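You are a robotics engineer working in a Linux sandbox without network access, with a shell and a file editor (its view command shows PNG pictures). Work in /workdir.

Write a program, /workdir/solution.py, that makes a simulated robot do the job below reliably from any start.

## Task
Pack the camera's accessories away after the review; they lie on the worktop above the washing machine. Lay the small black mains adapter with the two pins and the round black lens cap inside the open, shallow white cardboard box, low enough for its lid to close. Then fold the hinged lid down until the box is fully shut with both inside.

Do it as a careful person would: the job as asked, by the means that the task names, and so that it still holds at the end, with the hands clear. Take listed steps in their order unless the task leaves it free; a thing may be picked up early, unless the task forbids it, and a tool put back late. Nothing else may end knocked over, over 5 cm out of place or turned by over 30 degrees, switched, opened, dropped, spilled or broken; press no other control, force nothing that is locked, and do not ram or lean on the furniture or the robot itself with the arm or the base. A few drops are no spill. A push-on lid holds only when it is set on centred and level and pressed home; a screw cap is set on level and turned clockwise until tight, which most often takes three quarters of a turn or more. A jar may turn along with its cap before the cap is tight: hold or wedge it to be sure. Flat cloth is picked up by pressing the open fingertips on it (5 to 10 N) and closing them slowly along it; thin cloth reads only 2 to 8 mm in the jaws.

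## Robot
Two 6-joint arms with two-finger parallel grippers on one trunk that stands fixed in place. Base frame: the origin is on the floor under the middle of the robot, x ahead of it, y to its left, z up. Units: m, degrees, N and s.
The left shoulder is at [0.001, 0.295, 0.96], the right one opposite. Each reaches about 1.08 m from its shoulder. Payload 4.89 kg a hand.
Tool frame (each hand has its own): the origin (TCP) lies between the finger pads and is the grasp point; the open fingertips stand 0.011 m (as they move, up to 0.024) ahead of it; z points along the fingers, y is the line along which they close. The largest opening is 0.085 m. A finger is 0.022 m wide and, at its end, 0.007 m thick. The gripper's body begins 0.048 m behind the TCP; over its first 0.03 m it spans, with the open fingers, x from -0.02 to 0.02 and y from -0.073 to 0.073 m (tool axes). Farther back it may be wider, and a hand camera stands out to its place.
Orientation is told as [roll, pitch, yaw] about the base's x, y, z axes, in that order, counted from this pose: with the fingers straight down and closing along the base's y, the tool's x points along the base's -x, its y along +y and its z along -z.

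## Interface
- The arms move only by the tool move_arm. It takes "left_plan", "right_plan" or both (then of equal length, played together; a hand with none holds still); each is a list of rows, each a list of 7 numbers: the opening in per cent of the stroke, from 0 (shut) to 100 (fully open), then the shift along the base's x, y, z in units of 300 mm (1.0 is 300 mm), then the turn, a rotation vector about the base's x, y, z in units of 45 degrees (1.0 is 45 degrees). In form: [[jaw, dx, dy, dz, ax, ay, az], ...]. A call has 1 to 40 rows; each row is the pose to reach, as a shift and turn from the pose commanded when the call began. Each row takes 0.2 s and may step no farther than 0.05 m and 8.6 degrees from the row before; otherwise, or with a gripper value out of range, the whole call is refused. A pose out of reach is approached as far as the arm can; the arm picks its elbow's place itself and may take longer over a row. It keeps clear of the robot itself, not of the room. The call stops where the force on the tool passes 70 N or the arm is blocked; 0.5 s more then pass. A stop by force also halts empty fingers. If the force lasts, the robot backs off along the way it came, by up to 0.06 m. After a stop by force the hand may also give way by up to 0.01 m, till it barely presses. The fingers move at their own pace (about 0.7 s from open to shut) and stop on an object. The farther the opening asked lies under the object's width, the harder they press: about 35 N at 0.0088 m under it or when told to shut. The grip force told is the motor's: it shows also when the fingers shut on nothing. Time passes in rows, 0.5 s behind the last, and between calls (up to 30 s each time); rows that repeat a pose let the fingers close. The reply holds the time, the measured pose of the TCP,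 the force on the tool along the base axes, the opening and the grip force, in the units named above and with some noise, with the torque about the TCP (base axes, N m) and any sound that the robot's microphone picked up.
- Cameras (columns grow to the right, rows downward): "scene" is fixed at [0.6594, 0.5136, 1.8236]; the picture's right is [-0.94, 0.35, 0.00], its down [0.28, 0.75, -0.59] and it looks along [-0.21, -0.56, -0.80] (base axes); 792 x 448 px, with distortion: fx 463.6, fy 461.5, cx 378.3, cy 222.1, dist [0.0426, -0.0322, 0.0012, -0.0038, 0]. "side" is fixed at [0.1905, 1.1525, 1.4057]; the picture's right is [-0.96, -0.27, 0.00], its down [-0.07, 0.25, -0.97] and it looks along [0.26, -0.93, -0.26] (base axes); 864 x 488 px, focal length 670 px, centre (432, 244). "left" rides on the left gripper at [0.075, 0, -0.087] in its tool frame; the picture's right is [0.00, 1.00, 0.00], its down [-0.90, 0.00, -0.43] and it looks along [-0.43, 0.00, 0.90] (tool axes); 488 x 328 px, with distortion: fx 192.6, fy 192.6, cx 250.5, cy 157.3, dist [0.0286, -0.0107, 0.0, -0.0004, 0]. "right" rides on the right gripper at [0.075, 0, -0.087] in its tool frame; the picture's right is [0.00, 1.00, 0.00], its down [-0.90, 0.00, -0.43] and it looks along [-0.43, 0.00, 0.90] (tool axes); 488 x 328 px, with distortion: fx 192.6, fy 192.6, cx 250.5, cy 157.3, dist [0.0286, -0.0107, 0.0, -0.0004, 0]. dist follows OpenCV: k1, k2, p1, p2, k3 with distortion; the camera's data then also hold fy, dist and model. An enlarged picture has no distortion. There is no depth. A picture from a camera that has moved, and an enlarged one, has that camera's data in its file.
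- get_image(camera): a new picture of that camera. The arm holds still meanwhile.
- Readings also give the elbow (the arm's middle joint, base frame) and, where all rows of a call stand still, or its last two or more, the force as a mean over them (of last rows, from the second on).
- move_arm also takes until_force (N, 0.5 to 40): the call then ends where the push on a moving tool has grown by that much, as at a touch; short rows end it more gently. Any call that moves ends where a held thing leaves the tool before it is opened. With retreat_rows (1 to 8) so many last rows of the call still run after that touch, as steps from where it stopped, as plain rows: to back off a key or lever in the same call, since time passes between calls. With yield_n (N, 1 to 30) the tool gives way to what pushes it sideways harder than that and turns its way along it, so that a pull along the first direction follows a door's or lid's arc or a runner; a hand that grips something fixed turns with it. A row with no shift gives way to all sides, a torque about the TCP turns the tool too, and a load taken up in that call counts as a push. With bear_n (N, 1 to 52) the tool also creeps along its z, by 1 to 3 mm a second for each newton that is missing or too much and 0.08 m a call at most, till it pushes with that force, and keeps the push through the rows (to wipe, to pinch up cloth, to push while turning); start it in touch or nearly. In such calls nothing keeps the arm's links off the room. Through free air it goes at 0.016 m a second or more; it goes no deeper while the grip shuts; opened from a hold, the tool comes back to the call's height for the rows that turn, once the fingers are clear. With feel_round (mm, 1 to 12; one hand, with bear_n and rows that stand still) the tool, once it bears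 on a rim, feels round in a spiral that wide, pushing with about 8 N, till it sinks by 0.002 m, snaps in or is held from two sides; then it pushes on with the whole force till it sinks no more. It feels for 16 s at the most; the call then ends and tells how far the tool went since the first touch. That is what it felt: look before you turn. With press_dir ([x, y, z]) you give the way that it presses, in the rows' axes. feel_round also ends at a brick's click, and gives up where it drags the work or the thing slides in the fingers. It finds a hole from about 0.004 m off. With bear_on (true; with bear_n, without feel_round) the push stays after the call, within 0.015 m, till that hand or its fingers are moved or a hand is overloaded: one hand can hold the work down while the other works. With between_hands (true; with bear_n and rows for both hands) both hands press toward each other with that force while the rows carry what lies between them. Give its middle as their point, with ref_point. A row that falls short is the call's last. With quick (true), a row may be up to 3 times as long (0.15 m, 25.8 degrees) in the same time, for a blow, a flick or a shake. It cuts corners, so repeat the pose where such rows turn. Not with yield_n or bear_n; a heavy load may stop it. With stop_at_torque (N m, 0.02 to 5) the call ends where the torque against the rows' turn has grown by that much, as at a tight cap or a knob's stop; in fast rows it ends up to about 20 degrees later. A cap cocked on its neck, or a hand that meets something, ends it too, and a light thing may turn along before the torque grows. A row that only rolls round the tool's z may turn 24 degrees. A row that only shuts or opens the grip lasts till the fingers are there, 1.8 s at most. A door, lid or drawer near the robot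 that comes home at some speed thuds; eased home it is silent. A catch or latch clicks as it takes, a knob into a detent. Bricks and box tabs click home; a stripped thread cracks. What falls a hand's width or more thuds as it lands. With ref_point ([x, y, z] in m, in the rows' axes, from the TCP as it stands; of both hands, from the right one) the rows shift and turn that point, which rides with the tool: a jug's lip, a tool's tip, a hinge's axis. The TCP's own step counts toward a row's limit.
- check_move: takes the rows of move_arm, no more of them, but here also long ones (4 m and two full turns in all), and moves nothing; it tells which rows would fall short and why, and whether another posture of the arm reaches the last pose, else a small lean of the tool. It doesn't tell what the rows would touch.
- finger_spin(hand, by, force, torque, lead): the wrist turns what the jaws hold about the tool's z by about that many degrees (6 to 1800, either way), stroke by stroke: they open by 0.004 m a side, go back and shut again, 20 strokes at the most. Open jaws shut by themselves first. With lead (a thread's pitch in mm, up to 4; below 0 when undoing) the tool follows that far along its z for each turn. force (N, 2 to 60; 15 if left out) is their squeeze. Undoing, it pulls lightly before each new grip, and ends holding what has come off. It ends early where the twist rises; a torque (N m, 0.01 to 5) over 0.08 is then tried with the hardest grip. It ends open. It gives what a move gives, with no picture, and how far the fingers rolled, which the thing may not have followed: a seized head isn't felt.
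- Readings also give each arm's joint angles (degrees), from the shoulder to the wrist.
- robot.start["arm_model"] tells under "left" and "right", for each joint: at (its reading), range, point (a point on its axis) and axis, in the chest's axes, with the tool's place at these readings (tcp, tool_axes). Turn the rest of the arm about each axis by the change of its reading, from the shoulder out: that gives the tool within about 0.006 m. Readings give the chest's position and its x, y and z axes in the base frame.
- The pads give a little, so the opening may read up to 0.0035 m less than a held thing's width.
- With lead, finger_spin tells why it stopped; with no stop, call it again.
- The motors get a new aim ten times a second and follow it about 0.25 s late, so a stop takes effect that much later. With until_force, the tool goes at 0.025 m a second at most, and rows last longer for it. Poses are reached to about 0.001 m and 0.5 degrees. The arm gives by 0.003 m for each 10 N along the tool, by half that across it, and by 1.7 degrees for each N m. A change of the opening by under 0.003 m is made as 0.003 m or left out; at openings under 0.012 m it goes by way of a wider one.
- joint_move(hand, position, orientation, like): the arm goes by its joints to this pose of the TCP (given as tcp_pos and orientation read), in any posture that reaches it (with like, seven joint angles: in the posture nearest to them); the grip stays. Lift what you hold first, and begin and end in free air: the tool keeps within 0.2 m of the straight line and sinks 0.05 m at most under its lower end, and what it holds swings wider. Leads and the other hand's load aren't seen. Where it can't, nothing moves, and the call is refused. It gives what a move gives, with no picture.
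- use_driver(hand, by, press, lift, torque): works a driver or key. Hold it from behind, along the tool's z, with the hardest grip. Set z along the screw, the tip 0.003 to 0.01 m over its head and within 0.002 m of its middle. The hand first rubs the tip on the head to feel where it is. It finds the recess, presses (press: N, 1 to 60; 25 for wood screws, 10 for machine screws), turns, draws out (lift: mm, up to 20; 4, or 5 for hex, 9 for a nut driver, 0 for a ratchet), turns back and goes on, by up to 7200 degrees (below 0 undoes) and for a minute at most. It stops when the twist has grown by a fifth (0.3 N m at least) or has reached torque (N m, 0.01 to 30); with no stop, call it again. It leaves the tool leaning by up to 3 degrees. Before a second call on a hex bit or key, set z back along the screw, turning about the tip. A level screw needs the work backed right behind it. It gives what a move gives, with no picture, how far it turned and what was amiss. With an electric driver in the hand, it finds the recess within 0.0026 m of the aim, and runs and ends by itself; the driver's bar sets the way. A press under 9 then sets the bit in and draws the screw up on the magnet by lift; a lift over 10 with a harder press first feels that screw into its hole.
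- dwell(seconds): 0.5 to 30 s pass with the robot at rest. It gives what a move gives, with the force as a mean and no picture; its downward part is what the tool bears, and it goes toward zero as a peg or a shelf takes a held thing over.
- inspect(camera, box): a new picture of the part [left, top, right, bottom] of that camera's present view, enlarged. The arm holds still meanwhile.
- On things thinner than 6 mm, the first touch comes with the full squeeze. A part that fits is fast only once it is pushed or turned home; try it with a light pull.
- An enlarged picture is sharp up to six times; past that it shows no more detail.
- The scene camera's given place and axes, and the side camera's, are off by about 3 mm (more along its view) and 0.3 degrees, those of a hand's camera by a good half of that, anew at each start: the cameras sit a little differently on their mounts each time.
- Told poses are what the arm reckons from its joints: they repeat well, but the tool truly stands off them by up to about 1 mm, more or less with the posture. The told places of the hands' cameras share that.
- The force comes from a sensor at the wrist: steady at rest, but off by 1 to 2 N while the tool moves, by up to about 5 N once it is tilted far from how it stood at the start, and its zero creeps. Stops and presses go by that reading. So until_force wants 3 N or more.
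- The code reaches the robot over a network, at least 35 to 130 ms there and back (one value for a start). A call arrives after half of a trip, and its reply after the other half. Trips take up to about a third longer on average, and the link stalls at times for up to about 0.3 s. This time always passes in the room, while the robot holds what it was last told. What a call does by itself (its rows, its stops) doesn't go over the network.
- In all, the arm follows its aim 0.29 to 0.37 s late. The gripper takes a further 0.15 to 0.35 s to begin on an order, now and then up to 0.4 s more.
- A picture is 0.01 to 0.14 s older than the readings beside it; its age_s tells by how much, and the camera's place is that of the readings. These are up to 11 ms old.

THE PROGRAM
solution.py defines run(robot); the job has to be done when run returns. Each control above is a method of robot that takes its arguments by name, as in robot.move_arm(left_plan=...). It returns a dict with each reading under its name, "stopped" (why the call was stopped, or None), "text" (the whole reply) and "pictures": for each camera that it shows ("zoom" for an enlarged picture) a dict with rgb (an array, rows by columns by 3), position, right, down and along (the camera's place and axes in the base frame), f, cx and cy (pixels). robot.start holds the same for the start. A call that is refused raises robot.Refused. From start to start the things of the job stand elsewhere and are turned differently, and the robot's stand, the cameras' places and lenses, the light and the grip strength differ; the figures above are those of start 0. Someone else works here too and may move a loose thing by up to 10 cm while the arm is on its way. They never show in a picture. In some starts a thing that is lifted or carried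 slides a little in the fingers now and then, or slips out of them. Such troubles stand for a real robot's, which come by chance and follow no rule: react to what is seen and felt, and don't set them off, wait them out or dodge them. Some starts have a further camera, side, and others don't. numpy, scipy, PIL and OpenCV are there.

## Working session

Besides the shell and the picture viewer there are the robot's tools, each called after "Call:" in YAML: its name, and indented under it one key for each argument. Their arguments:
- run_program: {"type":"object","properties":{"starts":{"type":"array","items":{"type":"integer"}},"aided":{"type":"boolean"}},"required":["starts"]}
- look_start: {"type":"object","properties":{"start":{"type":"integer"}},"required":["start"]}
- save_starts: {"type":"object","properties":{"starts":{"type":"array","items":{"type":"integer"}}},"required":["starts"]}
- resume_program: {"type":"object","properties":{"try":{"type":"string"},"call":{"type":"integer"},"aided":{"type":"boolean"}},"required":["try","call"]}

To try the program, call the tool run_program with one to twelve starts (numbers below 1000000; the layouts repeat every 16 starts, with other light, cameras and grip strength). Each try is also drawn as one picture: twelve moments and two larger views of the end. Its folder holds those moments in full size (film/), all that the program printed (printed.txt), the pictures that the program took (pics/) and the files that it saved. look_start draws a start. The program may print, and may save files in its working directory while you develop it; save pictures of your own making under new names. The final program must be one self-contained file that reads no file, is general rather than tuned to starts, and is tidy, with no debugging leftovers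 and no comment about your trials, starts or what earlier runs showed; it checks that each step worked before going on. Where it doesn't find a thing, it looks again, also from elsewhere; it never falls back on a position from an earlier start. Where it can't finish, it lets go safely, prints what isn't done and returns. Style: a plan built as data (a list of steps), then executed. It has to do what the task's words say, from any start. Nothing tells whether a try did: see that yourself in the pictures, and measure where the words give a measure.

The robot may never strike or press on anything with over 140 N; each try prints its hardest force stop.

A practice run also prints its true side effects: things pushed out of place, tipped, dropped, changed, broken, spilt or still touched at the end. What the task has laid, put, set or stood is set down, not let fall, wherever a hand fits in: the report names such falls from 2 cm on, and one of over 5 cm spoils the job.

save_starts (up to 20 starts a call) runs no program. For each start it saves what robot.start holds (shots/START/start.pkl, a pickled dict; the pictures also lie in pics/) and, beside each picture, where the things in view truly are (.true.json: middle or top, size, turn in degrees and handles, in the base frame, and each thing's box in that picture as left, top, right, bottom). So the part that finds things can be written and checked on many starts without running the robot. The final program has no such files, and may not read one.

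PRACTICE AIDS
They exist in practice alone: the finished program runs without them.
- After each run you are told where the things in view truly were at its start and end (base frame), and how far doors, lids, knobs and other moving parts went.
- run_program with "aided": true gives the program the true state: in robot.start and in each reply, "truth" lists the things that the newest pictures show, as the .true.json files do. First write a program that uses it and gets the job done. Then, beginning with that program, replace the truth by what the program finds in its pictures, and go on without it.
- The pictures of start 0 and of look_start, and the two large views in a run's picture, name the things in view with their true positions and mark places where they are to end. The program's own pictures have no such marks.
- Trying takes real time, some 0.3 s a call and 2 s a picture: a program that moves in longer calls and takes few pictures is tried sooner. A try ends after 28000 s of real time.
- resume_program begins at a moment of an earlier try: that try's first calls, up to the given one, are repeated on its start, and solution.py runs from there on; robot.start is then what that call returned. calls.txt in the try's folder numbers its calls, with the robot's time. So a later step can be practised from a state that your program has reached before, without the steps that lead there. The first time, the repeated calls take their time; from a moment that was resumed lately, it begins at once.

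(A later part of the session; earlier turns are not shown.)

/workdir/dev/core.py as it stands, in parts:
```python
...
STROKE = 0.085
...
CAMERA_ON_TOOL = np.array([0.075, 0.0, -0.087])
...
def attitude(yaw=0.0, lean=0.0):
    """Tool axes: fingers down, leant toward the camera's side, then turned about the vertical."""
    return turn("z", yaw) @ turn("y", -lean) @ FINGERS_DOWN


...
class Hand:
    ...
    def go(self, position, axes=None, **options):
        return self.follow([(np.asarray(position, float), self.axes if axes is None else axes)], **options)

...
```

View /workdir/m1.png

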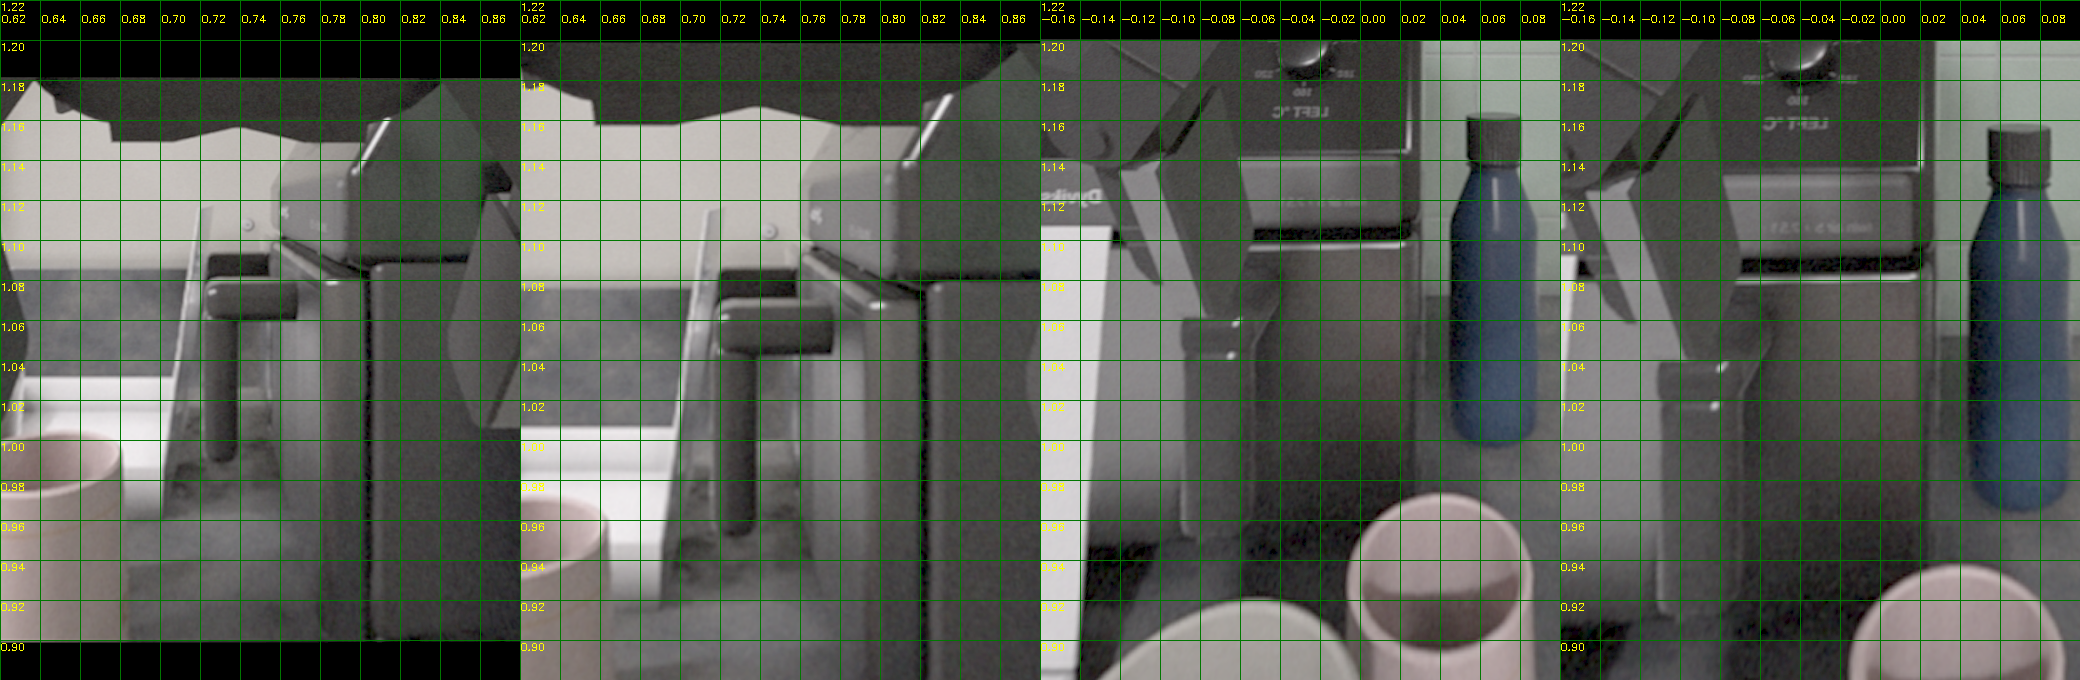

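```bash
cd /workdir && ls && cat dev/core.py
```

```text
dev
m1.png
m2.png
m3.png
m4.png
montage.py
pics
runs
shots
solution.py
start0
import numpy as np
import cv2
from scipy.spatial import cKDTree
from scipy.spatial.transform import Rotation

WORKTOP = 0.90
BOX_HALF = np.array([0.088, 0.102])
BOX_WALL = 0.008
BOX_FLOOR = 0.003
BOX_RIM = 0.037
HINGE_HEIGHT = 0.039
LID_LENGTH = 0.176
STROKE = 0.085
FINGERS_DOWN = np.diag([-1.0, 1.0, -1.0])
UP = np.array([0.0, 0.0, 1.0])
CAMERA_ON_TOOL = np.array([0.075, 0.0, -0.087])


class Trouble(Exception):
    pass


def turn(axis, degrees):
    return Rotation.from_euler(axis, degrees, degrees=True).as_matrix()


def attitude(yaw=0.0, lean=0.0):
    """Tool axes: fingers down, leant toward the camera's side, then turned about the vertical."""
    return turn("z", yaw) @ turn("y", -lean) @ FINGERS_DOWN


def tip_length(opening):
    """How far the fingertips stand ahead of the TCP; the linkage lengthens as it shuts."""
    return np.sqrt(0.0571 ** 2 - (opening / 2 - 0.0054) ** 2) - 0.0325


def block(x, y, z, spacing=0.005):
    axes = [np.linspace(lo, hi, int(np.ceil(abs(hi - lo) / spacing)) + 1) for lo, hi in (x, y, z)]
    grid = np.stack(np.meshgrid(*axes, indexing="ij"), -1)
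    skin = np.ones(grid.shape[:3], bool)
    skin[1:-1, 1:-1, 1:-1] = False
    return grid[skin]


def gripper_points(opening):
    half, tip = opening / 2, tip_length(opening)
    link = block((-0.014, 0.014), (-0.012, 0.0), (-0.093, tip - 0.042), 0.007)
    link[:, 1] += np.interp(link[:, 2], [-0.085, tip - 0.042], [0.07, half + 0.033])
    finger = np.vstack([
        block((-0.011, 0.011), (half, half + 0.007), (tip - 0.04, tip)),
        block((-0.008, 0.008), (half + 0.007, half + 0.014), (tip - 0.04, tip - 0.006), 0.007),
        block((-0.02, 0.02), (half, half + 0.014), (tip - 0.055, tip - 0.04), 0.008),
        link])
    angle, height = np.meshgrid(np.radians(np.arange(0, 360, 15)), np.arange(-0.24, -0.09, 0.012))
    wrist = np.stack([0.04 * np.cos(angle), 0.04 * np.sin(angle), height], -1).reshape(-1, 3)
    return np.vstack([
        finger, finger * [1, -1, 1], wrist,
        block((-0.02, 0.02), (-0.043, 0.043), (-0.095, -0.048), 0.012),
        block((0.065, 0.098), (-0.016, 0.016), (-0.118, -0.081), 0.008),
        block((-0.056, -0.02), (-0.016, 0.016), (-0.122, -0.078), 0.008)])


class Hand:
    def __init__(self, robot, side, readings):
        self.robot, self.side, self.readings = robot, side, readings
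        self.aimed_opening = readings[side + "_opening"]

    @property
    def position(self):
        return np.array(self.readings[self.side + "_tcp_pos"])

    @property
    def axes(self):
        return turn("xyz", self.readings[self.side + "_orientation"]) @ FINGERS_DOWN

    @property
    def opening(self):
        return self.readings[self.side + "_opening"]

    def play(self, rows, **options):
        jaw = float(np.clip(100 * self.aimed_opening / STROKE, 0, 100))
        plan = [[jaw] + [float(v) for v in row] for row in rows]
        reply = self.robot.move_arm(**{self.side + "_plan": plan}, **options)
        self.readings.update(reply)
        LOG(self.side, 't', reply['t'], reply[self.side+'_tcp_pos'], reply[self.side+'_orientation'], 'F', reply[self.side+'_contact_force'], 'w', self.opening, reply[self.side+'_grasp_force'], reply['stopped'], [l for l in reply['text'].split('\n') if 'heard' in l])
        return reply["stopped"]

    def follow(self, poses, step=0.035, swing=7.0, **options):
        here, axes = self.position, self.axes
        way = []
        for there, end_axes in poses:
            twist = Rotation.from_matrix(end_axes @ axes.T).as_rotvec()
            count = int(np.ceil(max(np.linalg.norm(there - here) / step,
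                                    np.degrees(np.linalg.norm(twist)) / swing, 1)))
            for part in np.arange(1, count + 1) / count:
                way.append((here + part * (there - here), Rotation.from_rotvec(part * twist).as_matrix() @ axes))
            here, axes = there, end_axes
        for first in range(0, len(way), 20):
            rows = [[*(p - self.position) / 0.3, *Rotation.from_matrix(a @ self.axes.T).as_rotvec(degrees=True) / 45]
                    for p, a in way[first:first + 20]]
            stopped = self.play(rows, **options)
            if stopped:
                return stopped
        return None

    def go(self, position, axes=None, **options):
        return self.follow([(np.asarray(position, float), self.axes if axes is None else axes)], **options)

    def set_opening(self, opening):
        self.aimed_opening = opening
        self.play([[0] * 6] * 2)


def project(picture, points):
    offset = np.asarray(points) - picture["position"]
    depth = np.maximum(offset @ picture["along"], 1e-3)
    u, v = offset @ picture["right"] / depth, offset @ picture["down"] / depth
    if "dist" in picture:
        k1, k2, p1, p2, k3 = picture["dist"]
        r2 = np.minimum(u * u + v * v, 3.0)
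        gain = 1 + r2 * (k1 + r2 * (k2 + r2 * k3))
        u, v = (u * gain + 2 * p1 * u * v + p2 * (r2 + 2 * u * u), v * gain + p1 * (r2 + 2 * v * v) + 2 * p2 * u * v)
    return np.stack([picture["cx"] + picture["f"] * u, picture["cy"] + picture.get("fy", picture["f"]) * v], -1)
```

```bash
cd /workdir && cat dev/aided.py && sed -n '/^def survey/,$p' dev/aided_full_v2.py | head -330
```

```text
import pickle
_log=[]
def LOG(*a):
    with open('log.txt','a') as f: print(*a,file=f)
TRUTH={}
SAVED=[]
def note(r):
    for t in r.get('truth',[]): TRUTH[t['name']]=t
def zoom(robot,hand,pts,tag):
    c0=robot.start['pictures'][hand.side]
    A=hand.axes
    cam=dict(c0,position=hand.position+A@CAMERA_ON_TOOL,right=A@[0,1,0],down=A@[-0.902,0,-0.431],along=A@[-0.431,0,0.902])
    uv=project(cam,pts); lo=np.clip(uv.min(0),0,[487,327]); hi=np.clip(uv.max(0),0,[487,327])
    r=robot.inspect(camera=hand.side,box=[int(lo[0]),int(lo[1]),int(hi[0]),int(hi[1])]); note(r)
    SAVED.append((tag,r['pictures']['zoom'],dict(TRUTH),(hand.position,hand.axes,hand.opening)))
    pickle.dump(SAVED,open('views.pkl','wb'))
def cyl(x,y,r,h):
    a,z=np.meshgrid(np.radians(np.arange(0,360,6)),np.arange(h,0,-0.004))
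    return np.stack([x+r*np.cos(a),y+r*np.sin(a),WORKTOP+z],-1).reshape(-1,3)
def obstacles(off,skip):
    P=[cyl(0.62,0.225,0.04,0.092),cyl(0.657,0.044,0.036,0.108),cyl(0.589,-0.011,0.04,0.127),cyl(0.9,0.078,0.04,0.24),
       block((0.588,0.62),(0.05,0.066),(0.9,0.995)),block((0.515,0.55),(-0.004,0.012),(0.9,1.012)),block((0.77,0.9),(-0.3,0.0),(0.9,1.2),0.01)]
    P=[p+[*off,0] for p in P]
    b=np.array(TRUTH['camera box inside']['top']); b[2]=WORKTOP
    for s in(-1,1):
        P.append(b+block((s*0.08,s*0.088),(-0.102,0.102),(0,0.037)))
        P.append(b+block((-0.088,0.088),(s*0.094,s*0.102),(0,0.037)))
    P.append(b+block((0.088,0.1),(-0.102,0.102),(0,0.215)))
    for n in('lens cap','mains adapter'):
        if n!=skip: P.append(shape(n))
    return cKDTree(np.vstack(P))
def shape(n):
    t=TRUTH[n]; s=np.array(t['size'])/2
    if n=='lens cap': return cyl(*t['centre'][:2],0.03,0.009)
    return t['centre']+block((-s[0],s[0]),(-s[1],s[1]),(-s[2],s[2]))@turn('z',t['yaw']).T
def reach(p,A):
    w=p-A[:,2]*0.242-[0.06,0.42,0.96]
    return np.hypot(np.sqrt(max(w[0]**2+w[1]**2-0.127**2,0))-0.1,w[2])
def wrap(a): return (a+180)%360-180
def pack(robot,left,name,off,slot):
    for attempt in range(4):
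        t=TRUTH[name]; c=np.array(t['centre'])
        tree=obstacles(off,name)
        cap=name=='lens cap'
        width=0.059 if cap else 0.036; op=width+0.02; G=gripper_points(op)
        if not cap: c=c-turn('z',t['yaw'])[:,0]*0.009
        best=None
        for yaw in (range(-120,121,10) if cap else [wrap(t['yaw']),wrap(t['yaw']+180)]):
            if not -150<=yaw<=120: continue
            for lean in ((0,-10,10) if cap else (0,-10,10,-20,20,-30,30,-40)):
                A=attitude(yaw,lean)
                p=np.array([c[0],c[1],WORKTOP+0.003+0.011*abs(A[2,0])+0.004*abs(A[2,2])])-A[:,2]*(tip_length(width)-0.004)
                d=tree.query(p+G@A.T,distance_upper_bound=0.05)[0].min()
                s=min(d,0.02)-abs(lean)*0.00015-abs(yaw)*0.00002
                if best is None or s>best[0]: best=(s,d,yaw,lean,p,A)
        s,d,yaw,lean,p,A=best
        print(name,'clear %.3f yaw %.0f lean %d'%(d,yaw,lean))
        left.aimed_opening=op
        hover=np.array([p[0],p[1],1.075])
        left.go([*left.position[:2],max(left.position[2],1.12)])
        left.follow([(hover+[0,0,0.05],attitude(yaw/2,lean/2)),(hover,A)])
        zoom(robot,left,c+block((-.06,.06),(-.06,.06),(0,0),1),'hover '+name)
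        if np.linalg.norm(np.array(TRUTH[name]['centre'])-t['centre'])>0.003:
            print('  moved',t['centre'],TRUTH[name]['centre'],TRUTH[name]['yaw']); continue
        st=left.go(p+[0,0,0.01],A,until_force=6,step=0.02)
        zoom(robot,left,c+block((-.04,.04),(-.05,.05),(0,0),1),'low '+name)
        if st or np.linalg.norm(np.array(TRUTH[name]['centre'])-t['centre'])>0.003:
            print('  moved late',st,t['centre'],TRUTH[name]['centre']); continue
        st=left.go(p-[0,0,0.014],A,until_force=4,step=0.0012)
        ext=(tip_length(width)-tip_length(op))*abs(A[2,2])
        LOG('touch',left.position[2]-p[2])
        left.go(left.position+[0,0,ext+(0.0015 if cap else 0.003)],A)
        left.set_opening(0)
        z0=left.position[2]
        print('  held',left.opening)
        st=left.go([*left.position[:2],1.075],A,step=0.02)
        zoom(robot,left,left.position+block((-.04,.04),(-.05,.05),(-0.015,-0.015),1),'held '+name)
        b=np.array(TRUTH['camera box inside']['top'])
        tgt=np.array([b[0]+slot[0],b[1]+slot[1],1.075])
        A2=attitude(0 if lean>=0 else 0,lean)
        if not st: st=left.follow([((left.position+tgt)/2,attitude(yaw/2,lean)),(tgt,A2)],step=0.025)
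        if st or left.opening<width-0.01:
            print('  LOST',st,left.position,left.opening)
            left.set_opening(STROKE)
            for cam in('left','right','scene'): note(robot.get_image(camera=cam))
            print('  now',TRUTH[name]); continue
        zoom(robot,left,b+block((-.1,.1),(-.11,.11),(0,0.04),1),'over '+name)
        print('  over',np.round(np.array(TRUTH[name]['centre'])-left.position,3),TRUTH[name]['tilt'],left.opening)
        st=left.go([*tgt[:2],z0+0.02],A2,until_force=5,step=0.02)
        if not st: st=left.go([*tgt[:2],z0-0.008],A2,until_force=4,step=0.0012)
        LOG('set',left.position[2]-z0,st)
        left.set_opening(width+0.014)
        left.go([*tgt[:2],1.075],A2,step=0.02)
        zoom(robot,left,b+block((-.1,.1),(-.11,.11),(0,0.04),1),'placed '+name)
        return
```

```bash
cd /workdir && sed -n '120,400p' dev/aided_full_v2.py; cat dev/showviews.py dev/ortho.py
```

```text
        r2 = np.minimum(u * u + v * v, 3.0)
        gain = 1 + r2 * (k1 + r2 * (k2 + r2 * k3))
        u, v = (u * gain + 2 * p1 * u * v + p2 * (r2 + 2 * u * u), v * gain + p1 * (r2 + 2 * v * v) + 2 * p2 * u * v)
    return np.stack([picture["cx"] + picture["f"] * u, picture["cy"] + picture.get("fy", picture["f"]) * v], -1)
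import pickle
_log=[]
def LOG(*a):
    with open('log.txt','a') as f: print(*a,file=f)
TRUTH={}
SAVED=[]
def note(r):
    for t in r.get('truth',[]): TRUTH[t['name']]=t
def zoom(robot,hand,pts,tag):
    c0=robot.start['pictures'][hand.side]
    A=hand.axes
    cam=dict(c0,position=hand.position+A@CAMERA_ON_TOOL,right=A@[0,1,0],down=A@[-0.902,0,-0.431],along=A@[-0.431,0,0.902])
    uv=project(cam,pts); lo=np.clip(uv.min(0),0,[487,327]); hi=np.clip(uv.max(0),0,[487,327])
    r=robot.inspect(camera=hand.side,box=[int(lo[0]),int(lo[1]),int(hi[0]),int(hi[1])]); note(r)
    SAVED.append((tag,r['pictures']['zoom'],dict(TRUTH),(hand.position,hand.axes,hand.opening)))
    pickle.dump(SAVED,open('views.pkl','wb'))
def cyl(x,y,r,h):
    a,z=np.meshgrid(np.radians(np.arange(0,360,6)),np.arange(h,0,-0.004))
    return np.stack([x+r*np.cos(a),y+r*np.sin(a),WORKTOP+z],-1).reshape(-1,3)
def obstacles(off,skip):
    P=[cyl(0.62,0.225,0.04,0.092),cyl(0.657,0.044,0.036,0.108),cyl(0.589,-0.011,0.04,0.127),cyl(0.9,0.078,0.04,0.24),
       block((0.588,0.62),(0.05,0.066),(0.9,0.995)),block((0.515,0.55),(-0.004,0.012),(0.9,1.012)),block((0.77,0.9),(-0.3,0.0),(0.9,1.2),0.01)]
    P=[p+[*off,0] for p in P]
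    b=np.array(TRUTH['camera box inside']['top']); b[2]=WORKTOP
    for s in(-1,1):
        P.append(b+block((s*0.08,s*0.088),(-0.102,0.102),(0,0.037)))
        P.append(b+block((-0.088,0.088),(s*0.094,s*0.102),(0,0.037)))
    P.append(b+block((0.088,0.1),(-0.102,0.102),(0,0.215)))
    for n in('lens cap','mains adapter'):
        if n!=skip: P.append(shape(n))
    return cKDTree(np.vstack(P))
def shape(n):
    t=TRUTH[n]; s=np.array(t['size'])/2
    if n=='lens cap': return cyl(*t['centre'][:2],0.03,0.009)
    return t['centre']+block((-s[0],s[0]),(-s[1],s[1]),(-s[2],s[2]))@turn('z',t['yaw']).T
def reach(p,A):
    w=p-A[:,2]*0.242-[0.06,0.42,0.96]
    return np.hypot(np.sqrt(max(w[0]**2+w[1]**2-0.127**2,0))-0.1,w[2])
def wrap(a): return (a+180)%360-180
def pack(robot,left,name,off,slot):
    for attempt in range(4):
        t=TRUTH[name]; c=np.array(t['centre'])
        tree=obstacles(off,name)
        cap=name=='lens cap'
        width=0.059 if cap else 0.036; op=width+0.014; G=gripper_points(op)
        if not cap: c=c-turn('z',t['yaw'])[:,0]*0.009
        best=None
        for yaw,e in ([(y,0) for y in range(-120,121,10)] if cap else [(wrap(t['yaw']+h+e),e) for h in(0,180) for e in(0,-8,8)]):
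          if not -150<=yaw<=120: continue
          for sh in ((0,) if cap else (0,-0.008,0.008)):
            for lean in ((0,-10,10) if cap else (0,-10,10,-20,20,-30,30,-40,40)):
                A=attitude(yaw,lean)
                p=np.array([c[0],c[1],WORKTOP+0.003+0.011*abs(A[2,0])+0.004*abs(A[2,2])])-A[:,2]*(tip_length(width)-0.004)+turn('z',t['yaw'])[:,0]*sh
                d=tree.query(p+G@A.T,distance_upper_bound=0.05)[0].min()
                s=min(d,0.015)-abs(lean)*0.00012-abs(yaw)*0.00001-abs(e)*0.0003-abs(sh)*0.3
                if best is None or s>best[0]: best=(s,d,yaw,lean,p,A)
        s,d,yaw,lean,p,A=best
        print(name,'clear %.3f yaw %.0f lean %d'%(d,yaw,lean))
        left.aimed_opening=op
        hover=np.array([p[0],p[1],1.075])
        left.go([*left.position[:2],max(left.position[2],1.12)])
        left.follow([(hover+[0,0,0.05],attitude(yaw/2,lean/2)),(hover,A)])
        zoom(robot,left,c+block((-.06,.06),(-.06,.06),(0,0),1),'hover '+name)
        if np.linalg.norm(np.array(TRUTH[name]['centre'])-t['centre'])>0.003:
            print('  moved',t['centre'],TRUTH[name]['centre'],TRUTH[name]['yaw']); continue
        st=left.go(p+[0,0,0.01],A,until_force=6,step=0.02)
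        zoom(robot,left,c+block((-.04,.04),(-.05,.05),(0,0),1),'low '+name)
        if st or np.linalg.norm(np.array(TRUTH[name]['centre'])-t['centre'])>0.003:
            print('  moved late',bool(st),t['centre'],TRUTH[name]['centre']); continue
        st=left.go(p-[0,0,0.014],A,until_force=4,step=0.0012)
        ext=(tip_length(width)-tip_length(op))*abs(A[2,2])
        LOG('touch',left.position[2]-p[2])
        left.go(left.position+[0,0,ext+(0.0015 if cap else 0.003)],A)
        left.set_opening(0)
        z0=left.position[2]
        print('  held',left.opening)
        st=left.go([*left.position[:2],1.075],A,step=0.02)
        zoom(robot,left,left.position+block((-.04,.04),(-.05,.05),(-0.015,-0.015),1),'held '+name)
        print('  up',np.round(np.array(TRUTH[name]['centre'])-left.position,3),TRUTH[name]['tilt'])
        b=np.array(TRUTH['camera box inside']['top'])
        tgt=np.array([b[0]+slot[0],b[1]+slot[1],1.075])
        yaw2=min((0,-60,60,110),key=lambda y:max(reach(tgt,attitude(y,lean)),0.78)+abs(y)*1e-5); A2=attitude(yaw2,lean)
        if not st: st=left.follow([((left.position+tgt)/2,attitude((yaw+yaw2)/2,lean)),(tgt,A2)],step=0.025)
        if st or left.opening<width-0.01:
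            print('  LOST',left.position,left.opening)
            left.set_opening(STROKE)
            for cam in('left','right','scene'): note(robot.get_image(camera=cam))
            print('  now',TRUTH[name]['centre'],TRUTH[name]['tilt']); return
        zoom(robot,left,b+block((-.1,.1),(-.11,.11),(0,0.04),1),'over '+name)
        print('  over',np.round(np.array(TRUTH[name]['centre'])-left.position,3),TRUTH[name]['tilt'],left.opening)
        st=left.go([*tgt[:2],z0+0.02],A2,until_force=5,step=0.02)
        if not st: st=left.go([*tgt[:2],z0-0.008],A2,until_force=4,step=0.0012)
        print('  set %.4f'%(left.position[2]-z0),bool(st))
        left.set_opening(width+0.014)
        left.go([*tgt[:2],1.075],A2,step=0.02)
        zoom(robot,left,b+block((-.1,.1),(-.11,.11),(0,0.04),1),'placed '+name)
        return
def run(robot):
    note(robot.start)
    rd=dict(robot.start); left=Hand(robot,'left',rd); right=Hand(robot,'right',rd)
    b=np.array(TRUTH['camera box inside']['top']); off=b[:2]-[0.6,-0.21]
    def view(hand,cam,lean,pts,tag,yaw=0):
        A=attitude(yaw,lean); hand.go(np.array(cam)-A@CAMERA_ON_TOOL,A); zoom(robot,hand,pts,tag)
    left.aimed_opening=right.aimed_opening=STROKE
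    view(left,(0.42,0.45,1.33),15,block((.47,.97),(-.05,.55),(.9,1.0),1),'survey')
    view(right,(0.40,-0.16,1.33),15,block((.47,.85),(-.38,.06),(.9,1.12),1),'box')
    view(right,(0.42,-0.42,1.30),15,b+block((-.12,.14),(-.13,.13),(0,.22),1),'box',20)
    for cam,lean in(((0.42,0.26,1.33),15),((0.42,0.07,1.33),15),((0.6,0.08,1.28),0),((0.6,0.27,1.28),0),((0.6,0.45,1.28),0)):
        view(left,cam,lean,block((.47,.97),(-.05,.55),(.9,1.0),1),'survey')
    for name,slot in(('mains adapter',(-0.02,-0.025)),('lens cap',(-0.01,0.045))):
        pack(robot,left,name,off,slot)
    left.go([*left.position[:2],1.13]); left.go([0.42,0.3,1.25],attitude())
    b=np.array(TRUTH['camera box inside']['top'])
    view(right,(b[0]-0.1,b[1],1.3),10,b+block((-.12,.14),(-.13,.13),(0,.22),1),'packed')
    H=np.array(TRUTH['camera box lid']['pivot'])
    def pose(a,lean,depth,offs,w):
        Q=turn('y',-lean)@attitude(90)
        a=np.radians(a); edge=H+LID_LENGTH*np.array([-np.cos(a),0,np.sin(a)])
        z=Q[:,2]; return edge-z*(tip_length(w)-depth)+np.cross(z,[0,1,0])*offs,Q
    p,Q=pose(TRUTH['camera box lid']['now'],15,0.02,-0.004,0.045)
    right.aimed_opening=0.045
    right.go([b[0],H[1],1.22],Q); right.go(p-Q[:,2]*0.05,Q); right.go(p,Q,until_force=5)
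    right.aimed_opening=w=0.03
    right.follow([pose(a,np.interp(a,[8,75],[55,15]),np.interp(a,[6,30],[0.011,0.018]),np.interp(a,[30,75],[w/2,0]),w) for a in np.linspace(94,6,23)])
    right.follow([pose(a,55,d,w/2,w) for a,d in((4,0.008),(2.5,0.005),(1,0.002),(0,-0.002),(0,-0.008))],step=0.001)
    right.go(right.position+[-0.02,0,0.03]); right.go(right.position+[0,0,0.1])
    view(right,(b[0]-0.1,b[1],1.3),10,b+block((-.12,.14),(-.13,.13),(0,.22),1),'shut')
import sys,pickle,cv2,numpy as np
def sheet(ims,out,cols,scale=1):
    h=max(i.shape[0] for i in ims);w=max(i.shape[1] for i in ims)
    M=np.zeros(((len(ims)+cols-1)//cols*h,cols*w,3),np.uint8)
    for k,i in enumerate(ims):
        if i.ndim==2: i=np.dstack([i]*3)
        M[k//cols*h:k//cols*h+i.shape[0],k%cols*w:k%cols*w+i.shape[1]]=i
    if scale!=1: M=cv2.resize(M,None,fx=scale,fy=scale,interpolation=cv2.INTER_AREA)
    cv2.imwrite(out,M)
def lab(im,t,g=0.7):
    im=(255*(im[...,::-1]/255.)**g).astype(np.uint8).copy(); cv2.putText(im,t,(3,14),0,0.5,(0,255,255)); return im
if __name__=='__main__':
    ims=[]
    for run in sys.argv[4:]:
        for tag,p,T,_ in pickle.load(open(f'runs/{run}/views.pkl','rb')):
            if any(k in tag for k in sys.argv[1].split(',')): ims.append(lab(p['rgb'],run+' '+tag))
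    sheet(ims,'m1.png',int(sys.argv[2]),float(sys.argv[3]))
import sys,pickle,cv2,numpy as np
sys.path.insert(0,'dev')
from core import *
from showviews import sheet,lab
def ortho(p,z,x=(0.45,1.0),y=(-0.35,0.4),res=0.001):
    X,Y=np.meshgrid(np.arange(*x,res),np.arange(*y,res),indexing='ij')
    uv=project(p,np.stack([X,Y,np.full_like(X,z)],-1)).astype(np.float32)
    return cv2.remap(p['rgb'],uv[...,0],uv[...,1],cv2.INTER_LINEAR)
```

View /workdir/start0/pics/000_scene.png

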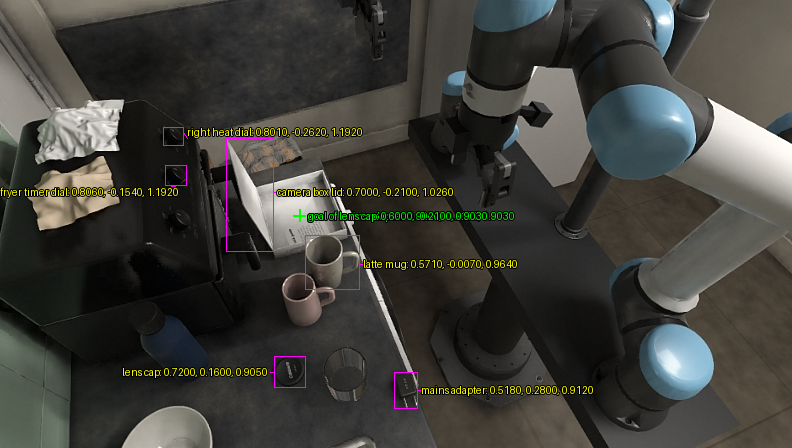

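```bash
cd /workdir && python3 dev/showviews.py survey 3 1 011_start4 011_start8
```

```text
(no output)
```

View /workdir/m1.png

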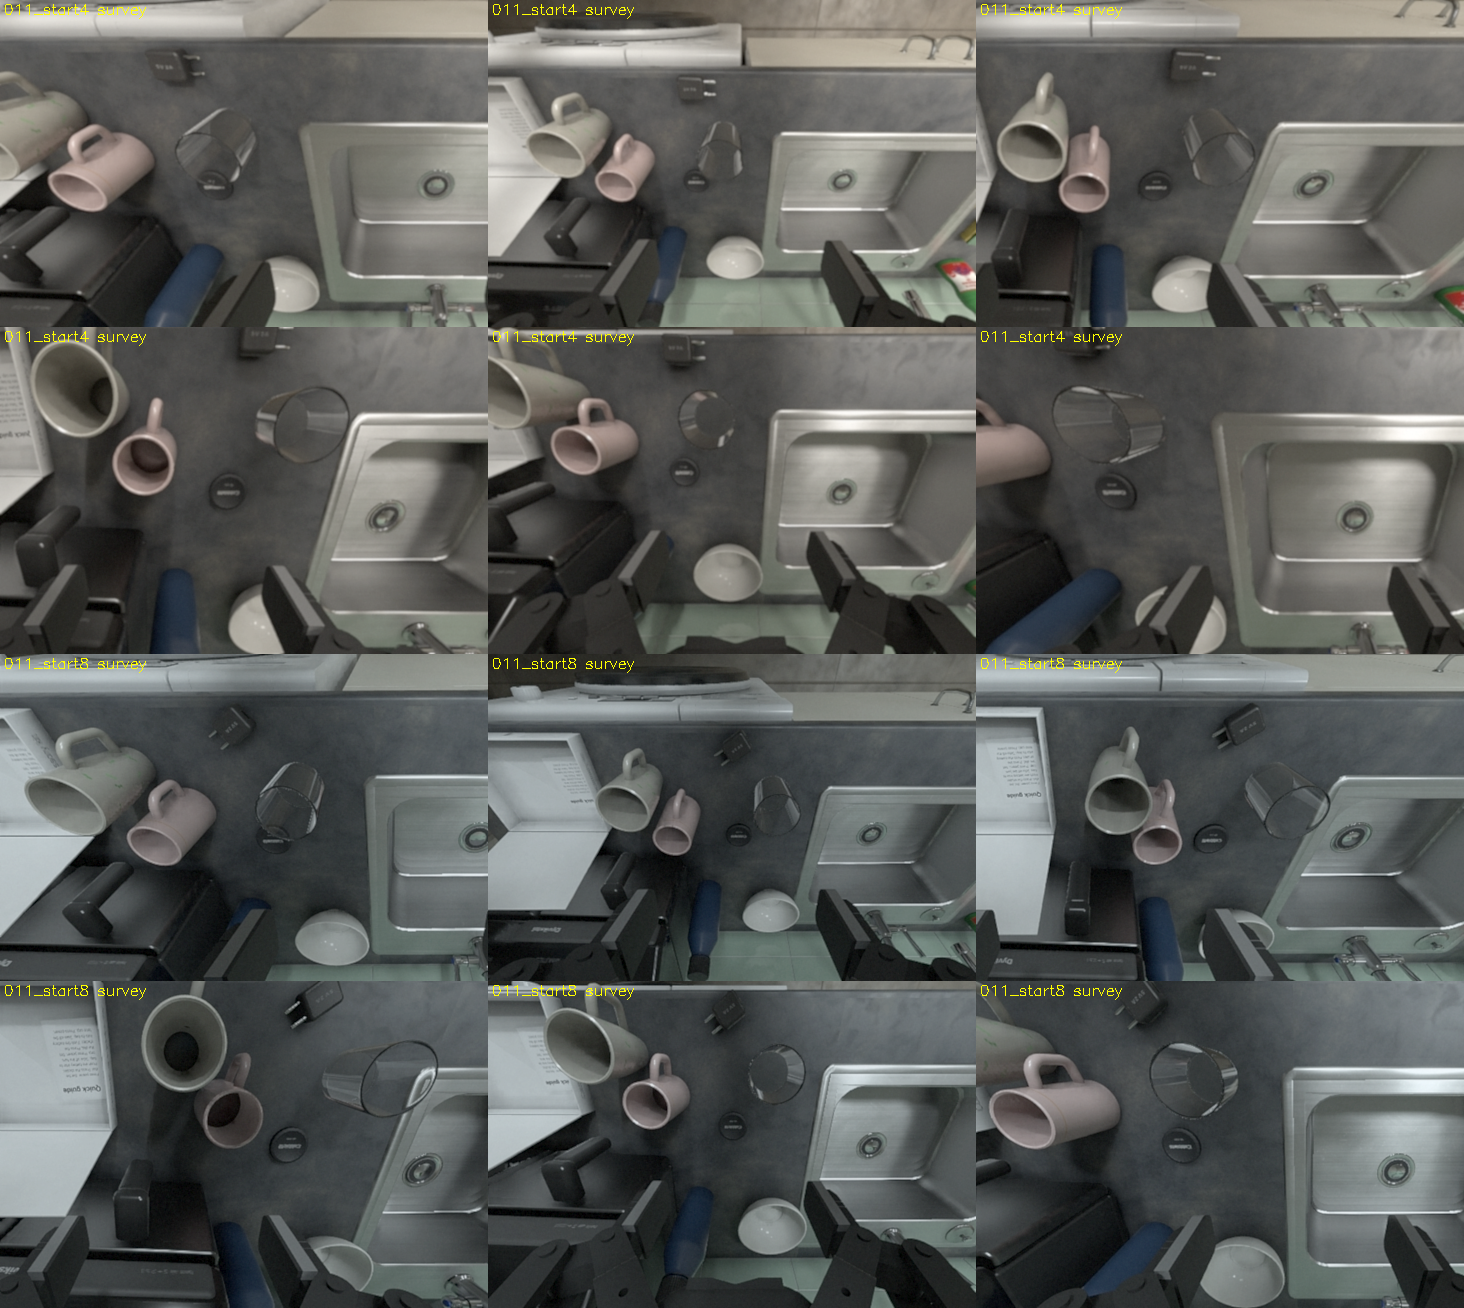

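```bash
cd /workdir && python3 - <<'E'
import json,glob,pickle,numpy as np
for s in range(16):
    T={}
    for f in glob.glob(f'shots/{s}/pics/*.true.json'):
        d=json.load(open(f))
        for t in (d if isinstance(d,list) else d.get('things',d.get('truth',[]))): T[t['name']]=t
    st=pickle.load(open(f'shots/{s}/start.pkl','rb'))
    b=T.get('camera box inside',{}).get('top')
    a=T.get('mains adapter')
    off=np.array(b[:2])-[.6,-.21]
    print(s,np.round(off,3),'adapter(room)',a and np.round(np.array(a['centre'][:2])-off,3),a and a['yaw'],'L',st['left_tcp_pos'],'R',st['right_tcp_pos'],list(st['pictures']))
print(T.keys())
print({k:v for k,v in st['pictures']['left'].items() if k!='rgb'})
print(st['arm_model']['left'])
E
python3 - <<'E'
import pickle
v=pickle.load(open('/workdir/runs/011_start4/views.pkl','rb'))
print({k:x for k,x in v[0][1].items() if k!='rgb'})
print(v[0][2].keys())
E
```

```text
0 [0. 0.] adapter(room) [0.518 0.28 ] 84.0 L [0.3667, 0.1253, 1.3023] R [0.3931, -0.2652, 1.3059] ['scene', 'right', 'left', 'side']
1 [0.05 0.1 ] adapter(room) [0.71  0.267] -38.0 L [0.488, 0.2763, 1.2479] R [0.3606, -0.1422, 1.3118] ['scene', 'right', 'left', 'side']
2 [0.   0.05] adapter(room) [0.523 0.158] -67.0 L [0.4563, 0.1299, 1.2223] R [0.4711, -0.3041, 1.254] ['scene', 'right', 'left', 'side']
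3 [0.1  0.05] adapter(room) [0.533 0.097] 1.0 L [0.3665, 0.1283, 1.2985] R [0.4211, -0.2182, 1.2671] ['scene', 'right', 'left', 'side']
4 [0. 0.] adapter(room) [0.524 0.186] 88.0 L [0.3719, 0.1091, 1.3107] R [0.4689, -0.307, 1.2539] ['scene', 'right', 'left', 'side']
5 [0. 0.] adapter(room) [0.579 0.138] 172.0 L [0.4607, 0.1125, 1.2219] R [0.423, -0.2135, 1.267] ['scene', 'right', 'left', 'side']
6 [0.05 0.1 ] adapter(room) [0.731 0.235] -174.0 L [0.3667, 0.1258, 1.3139] R [0.4503, -0.1503, 1.2229] ['scene', 'right', 'left', 'side']
7 [0.05 0.  ] adapter(room) [0.519 0.117] -103.0 L [0.3731, 0.1078, 1.2668] R [0.3854, -0.2755, 1.2905] ['scene', 'right', 'left', 'side']
8 [0.  0.1] adapter(room) [0.536 0.149] -56.0 L [0.3554, 0.1554, 1.2811] R [0.4441, -0.1647, 1.222] ['scene', 'right', 'left', 'side']
9 [0.   0.05] adapter(room) [0.56 0.13] -90.0 L [0.5116, 0.2283, 1.2218] R [0.3585, -0.148, 1.32] ['scene', 'right', 'left', 'side']
10 [0.05 0.  ] adapter(room) [0.515 0.27 ] -91.0 L [0.3708, 0.1156, 1.251] R [0.4221, -0.2163, 1.2732] ['scene', 'right', 'left', 'side']
11 [0.05 0.05] adapter(room) [0.531 0.259] 21.0 L [0.3586, 0.1482, 1.2803] R [0.3505, -0.1666, 1.3274] ['scene', 'right', 'left', 'side']
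12 [0.05 0.05] adapter(room) [0.531 0.147] -109.0 L [0.4584, 0.1246, 1.2224] R [0.4982, -0.257, 1.2222] ['scene', 'right', 'left', 'side']
13 [0.05 0.05] adapter(room) [0.729 0.263] 157.0 L [0.3607, 0.1422, 1.3085] R [0.4398, -0.1765, 1.2466] ['scene', 'right', 'left', 'side']
14 [0.05 0.05] adapter(room) [0.527 0.102] 129.0 L [0.356, 0.1548, 1.3131] R [0.3444, -0.1786, 1.3062] ['scene', 'right', 'left', 'side']
15 [0.1  0.05] adapter(room) [0.549 0.142] 6.0 L [0.4582, 0.123, 1.2223] R [0.4103, -0.2377, 1.284] ['scene', 'right', 'left', 'side']
dict_keys(['mains adapter', 'camera box inside', 'lens cap', 'camera box lid', 'latte mug', 'tea mug', 'tumbler'])
{'position': array([0.3829, 0.1224, 1.3096]), 'right': array([-6.0e-04,  1.0e+00,  1.8e-03]), 'down': array([ 9.021e-01, -2.000e-04,  4.317e-01]), 'along': array([ 0.4317,  0.0019, -0.9021]), 'f': 192.6, 'cx': 250.5, 'cy': 157.3, 'fy': 192.6, 'dist': array([ 0.0286, -0.0107,  0.    , -0.0004,  0.    ]), 'model': 'radial', 'age_s': 0.044}
{'at': [21.11, -0.81, 0.0, 79.18, 78.48, 90.08, 21.06], 'range': [[-170.0, 170.0], [-95.0, 112.0], [0.0, 0.0], [2.0, 164.0], [-66.0, 273.0], [-170.0, 170.0], [-175.0, 175.0]], 'point': [[0.06, 0.42, 0.0], [0.0103, 0.2913, 0.0], [0.0103, 0.2913, 0.0], [0.0518, 0.4156, 0.425], [0.41, 0.2774, 0.504], [0.3643, 0.1589, 0.504], [0.4578, 0.123, 0.4042]], 'axis': [[0.0, 0.0, -1.0], [0.3601, 0.9329, 0.0], [0.0, 0.0, 0.0], [0.3601, 0.9329, 0.0], [-0.3601, -0.9329, 0.0], [0.9329, -0.3601, 0.002], [-0.0024, -0.0007, 1.0]], 'slides': [False, False, False, False, False, False, False], 'tcp': [0.4582, 0.123, 0.2622], 'tool_axes': [[-1.0, 0.0009, -0.0024], [0.0009, 1.0, 0.0007], [0.0024, 0.0007, -1.0]]}
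{'position': array([0.4192, 0.4503, 1.3307]), 'right': array([-0.0016,  1.    , -0.0011]), 'down': array([0.7615, 0.002 , 0.6481]), 'along': array([ 6.481e-01,  2.000e-04, -7.615e-01]), 'f': 298.2, 'cx': 382.2, 'cy': 214.2, 'age_s': 0.038}
dict_keys(['mains adapter', 'camera box inside', 'lens cap', 'camera box lid', 'right heat dial', 'fryer timer dial', 'camera box', 'guide leaflet', 'latte mug', 'right fryer drawer', 'left heat dial', 'tumbler'])
```

```bash
cd /workdir && cat > dev/collect.py <<'E'
import pickle
def LOG(*a):
    with open('log.txt','a') as f: print(*a,file=f)
def run(robot):
    rd=dict(robot.start); left=Hand(robot,'left',rd); right=Hand(robot,'right',rd)
    S=[];T={}
    def note(r):
        for t in r.get('truth',[]): T[t['name']]=t
    note(robot.start)
    left.aimed_opening=right.aimed_opening=STROKE
    def stand(hand,cam,lean):
        A=attitude(0,lean); hand.go(np.array(cam)-A@CAMERA_ON_TOOL,A)
    def shots(hand):
        for tag,box in(('full',[0,0,487,327]),('mid',[95,5,405,213])):
            r=robot.inspect(camera=hand.side,box=box); note(r)
            S.append((tag,r['pictures']['zoom'],hand.side,(hand.position,hand.axes,hand.opening)))
    stand(left,(0.40,0.42,1.32),5)
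    X=((0.40,1.32,5),(0.52,1.32,12),(0.62,1.30,15))
    for hand,ys in((right,(-0.03,-0.18,-0.33)),(left,(0.42,0.27,0.12))):
        for k,y in enumerate(ys):
            for x,z,lean in (X if k%2==0 else X[::-1]):
                stand(hand,(x,y,z),lean); shots(hand)
        if hand is right: stand(right,(0.40,-0.42,1.32),5)
    pickle.dump((S,T),open('survey.pkl','wb'))
E
cat dev/core.py dev/collect.py > solution.py
```

```text
(no output)
```

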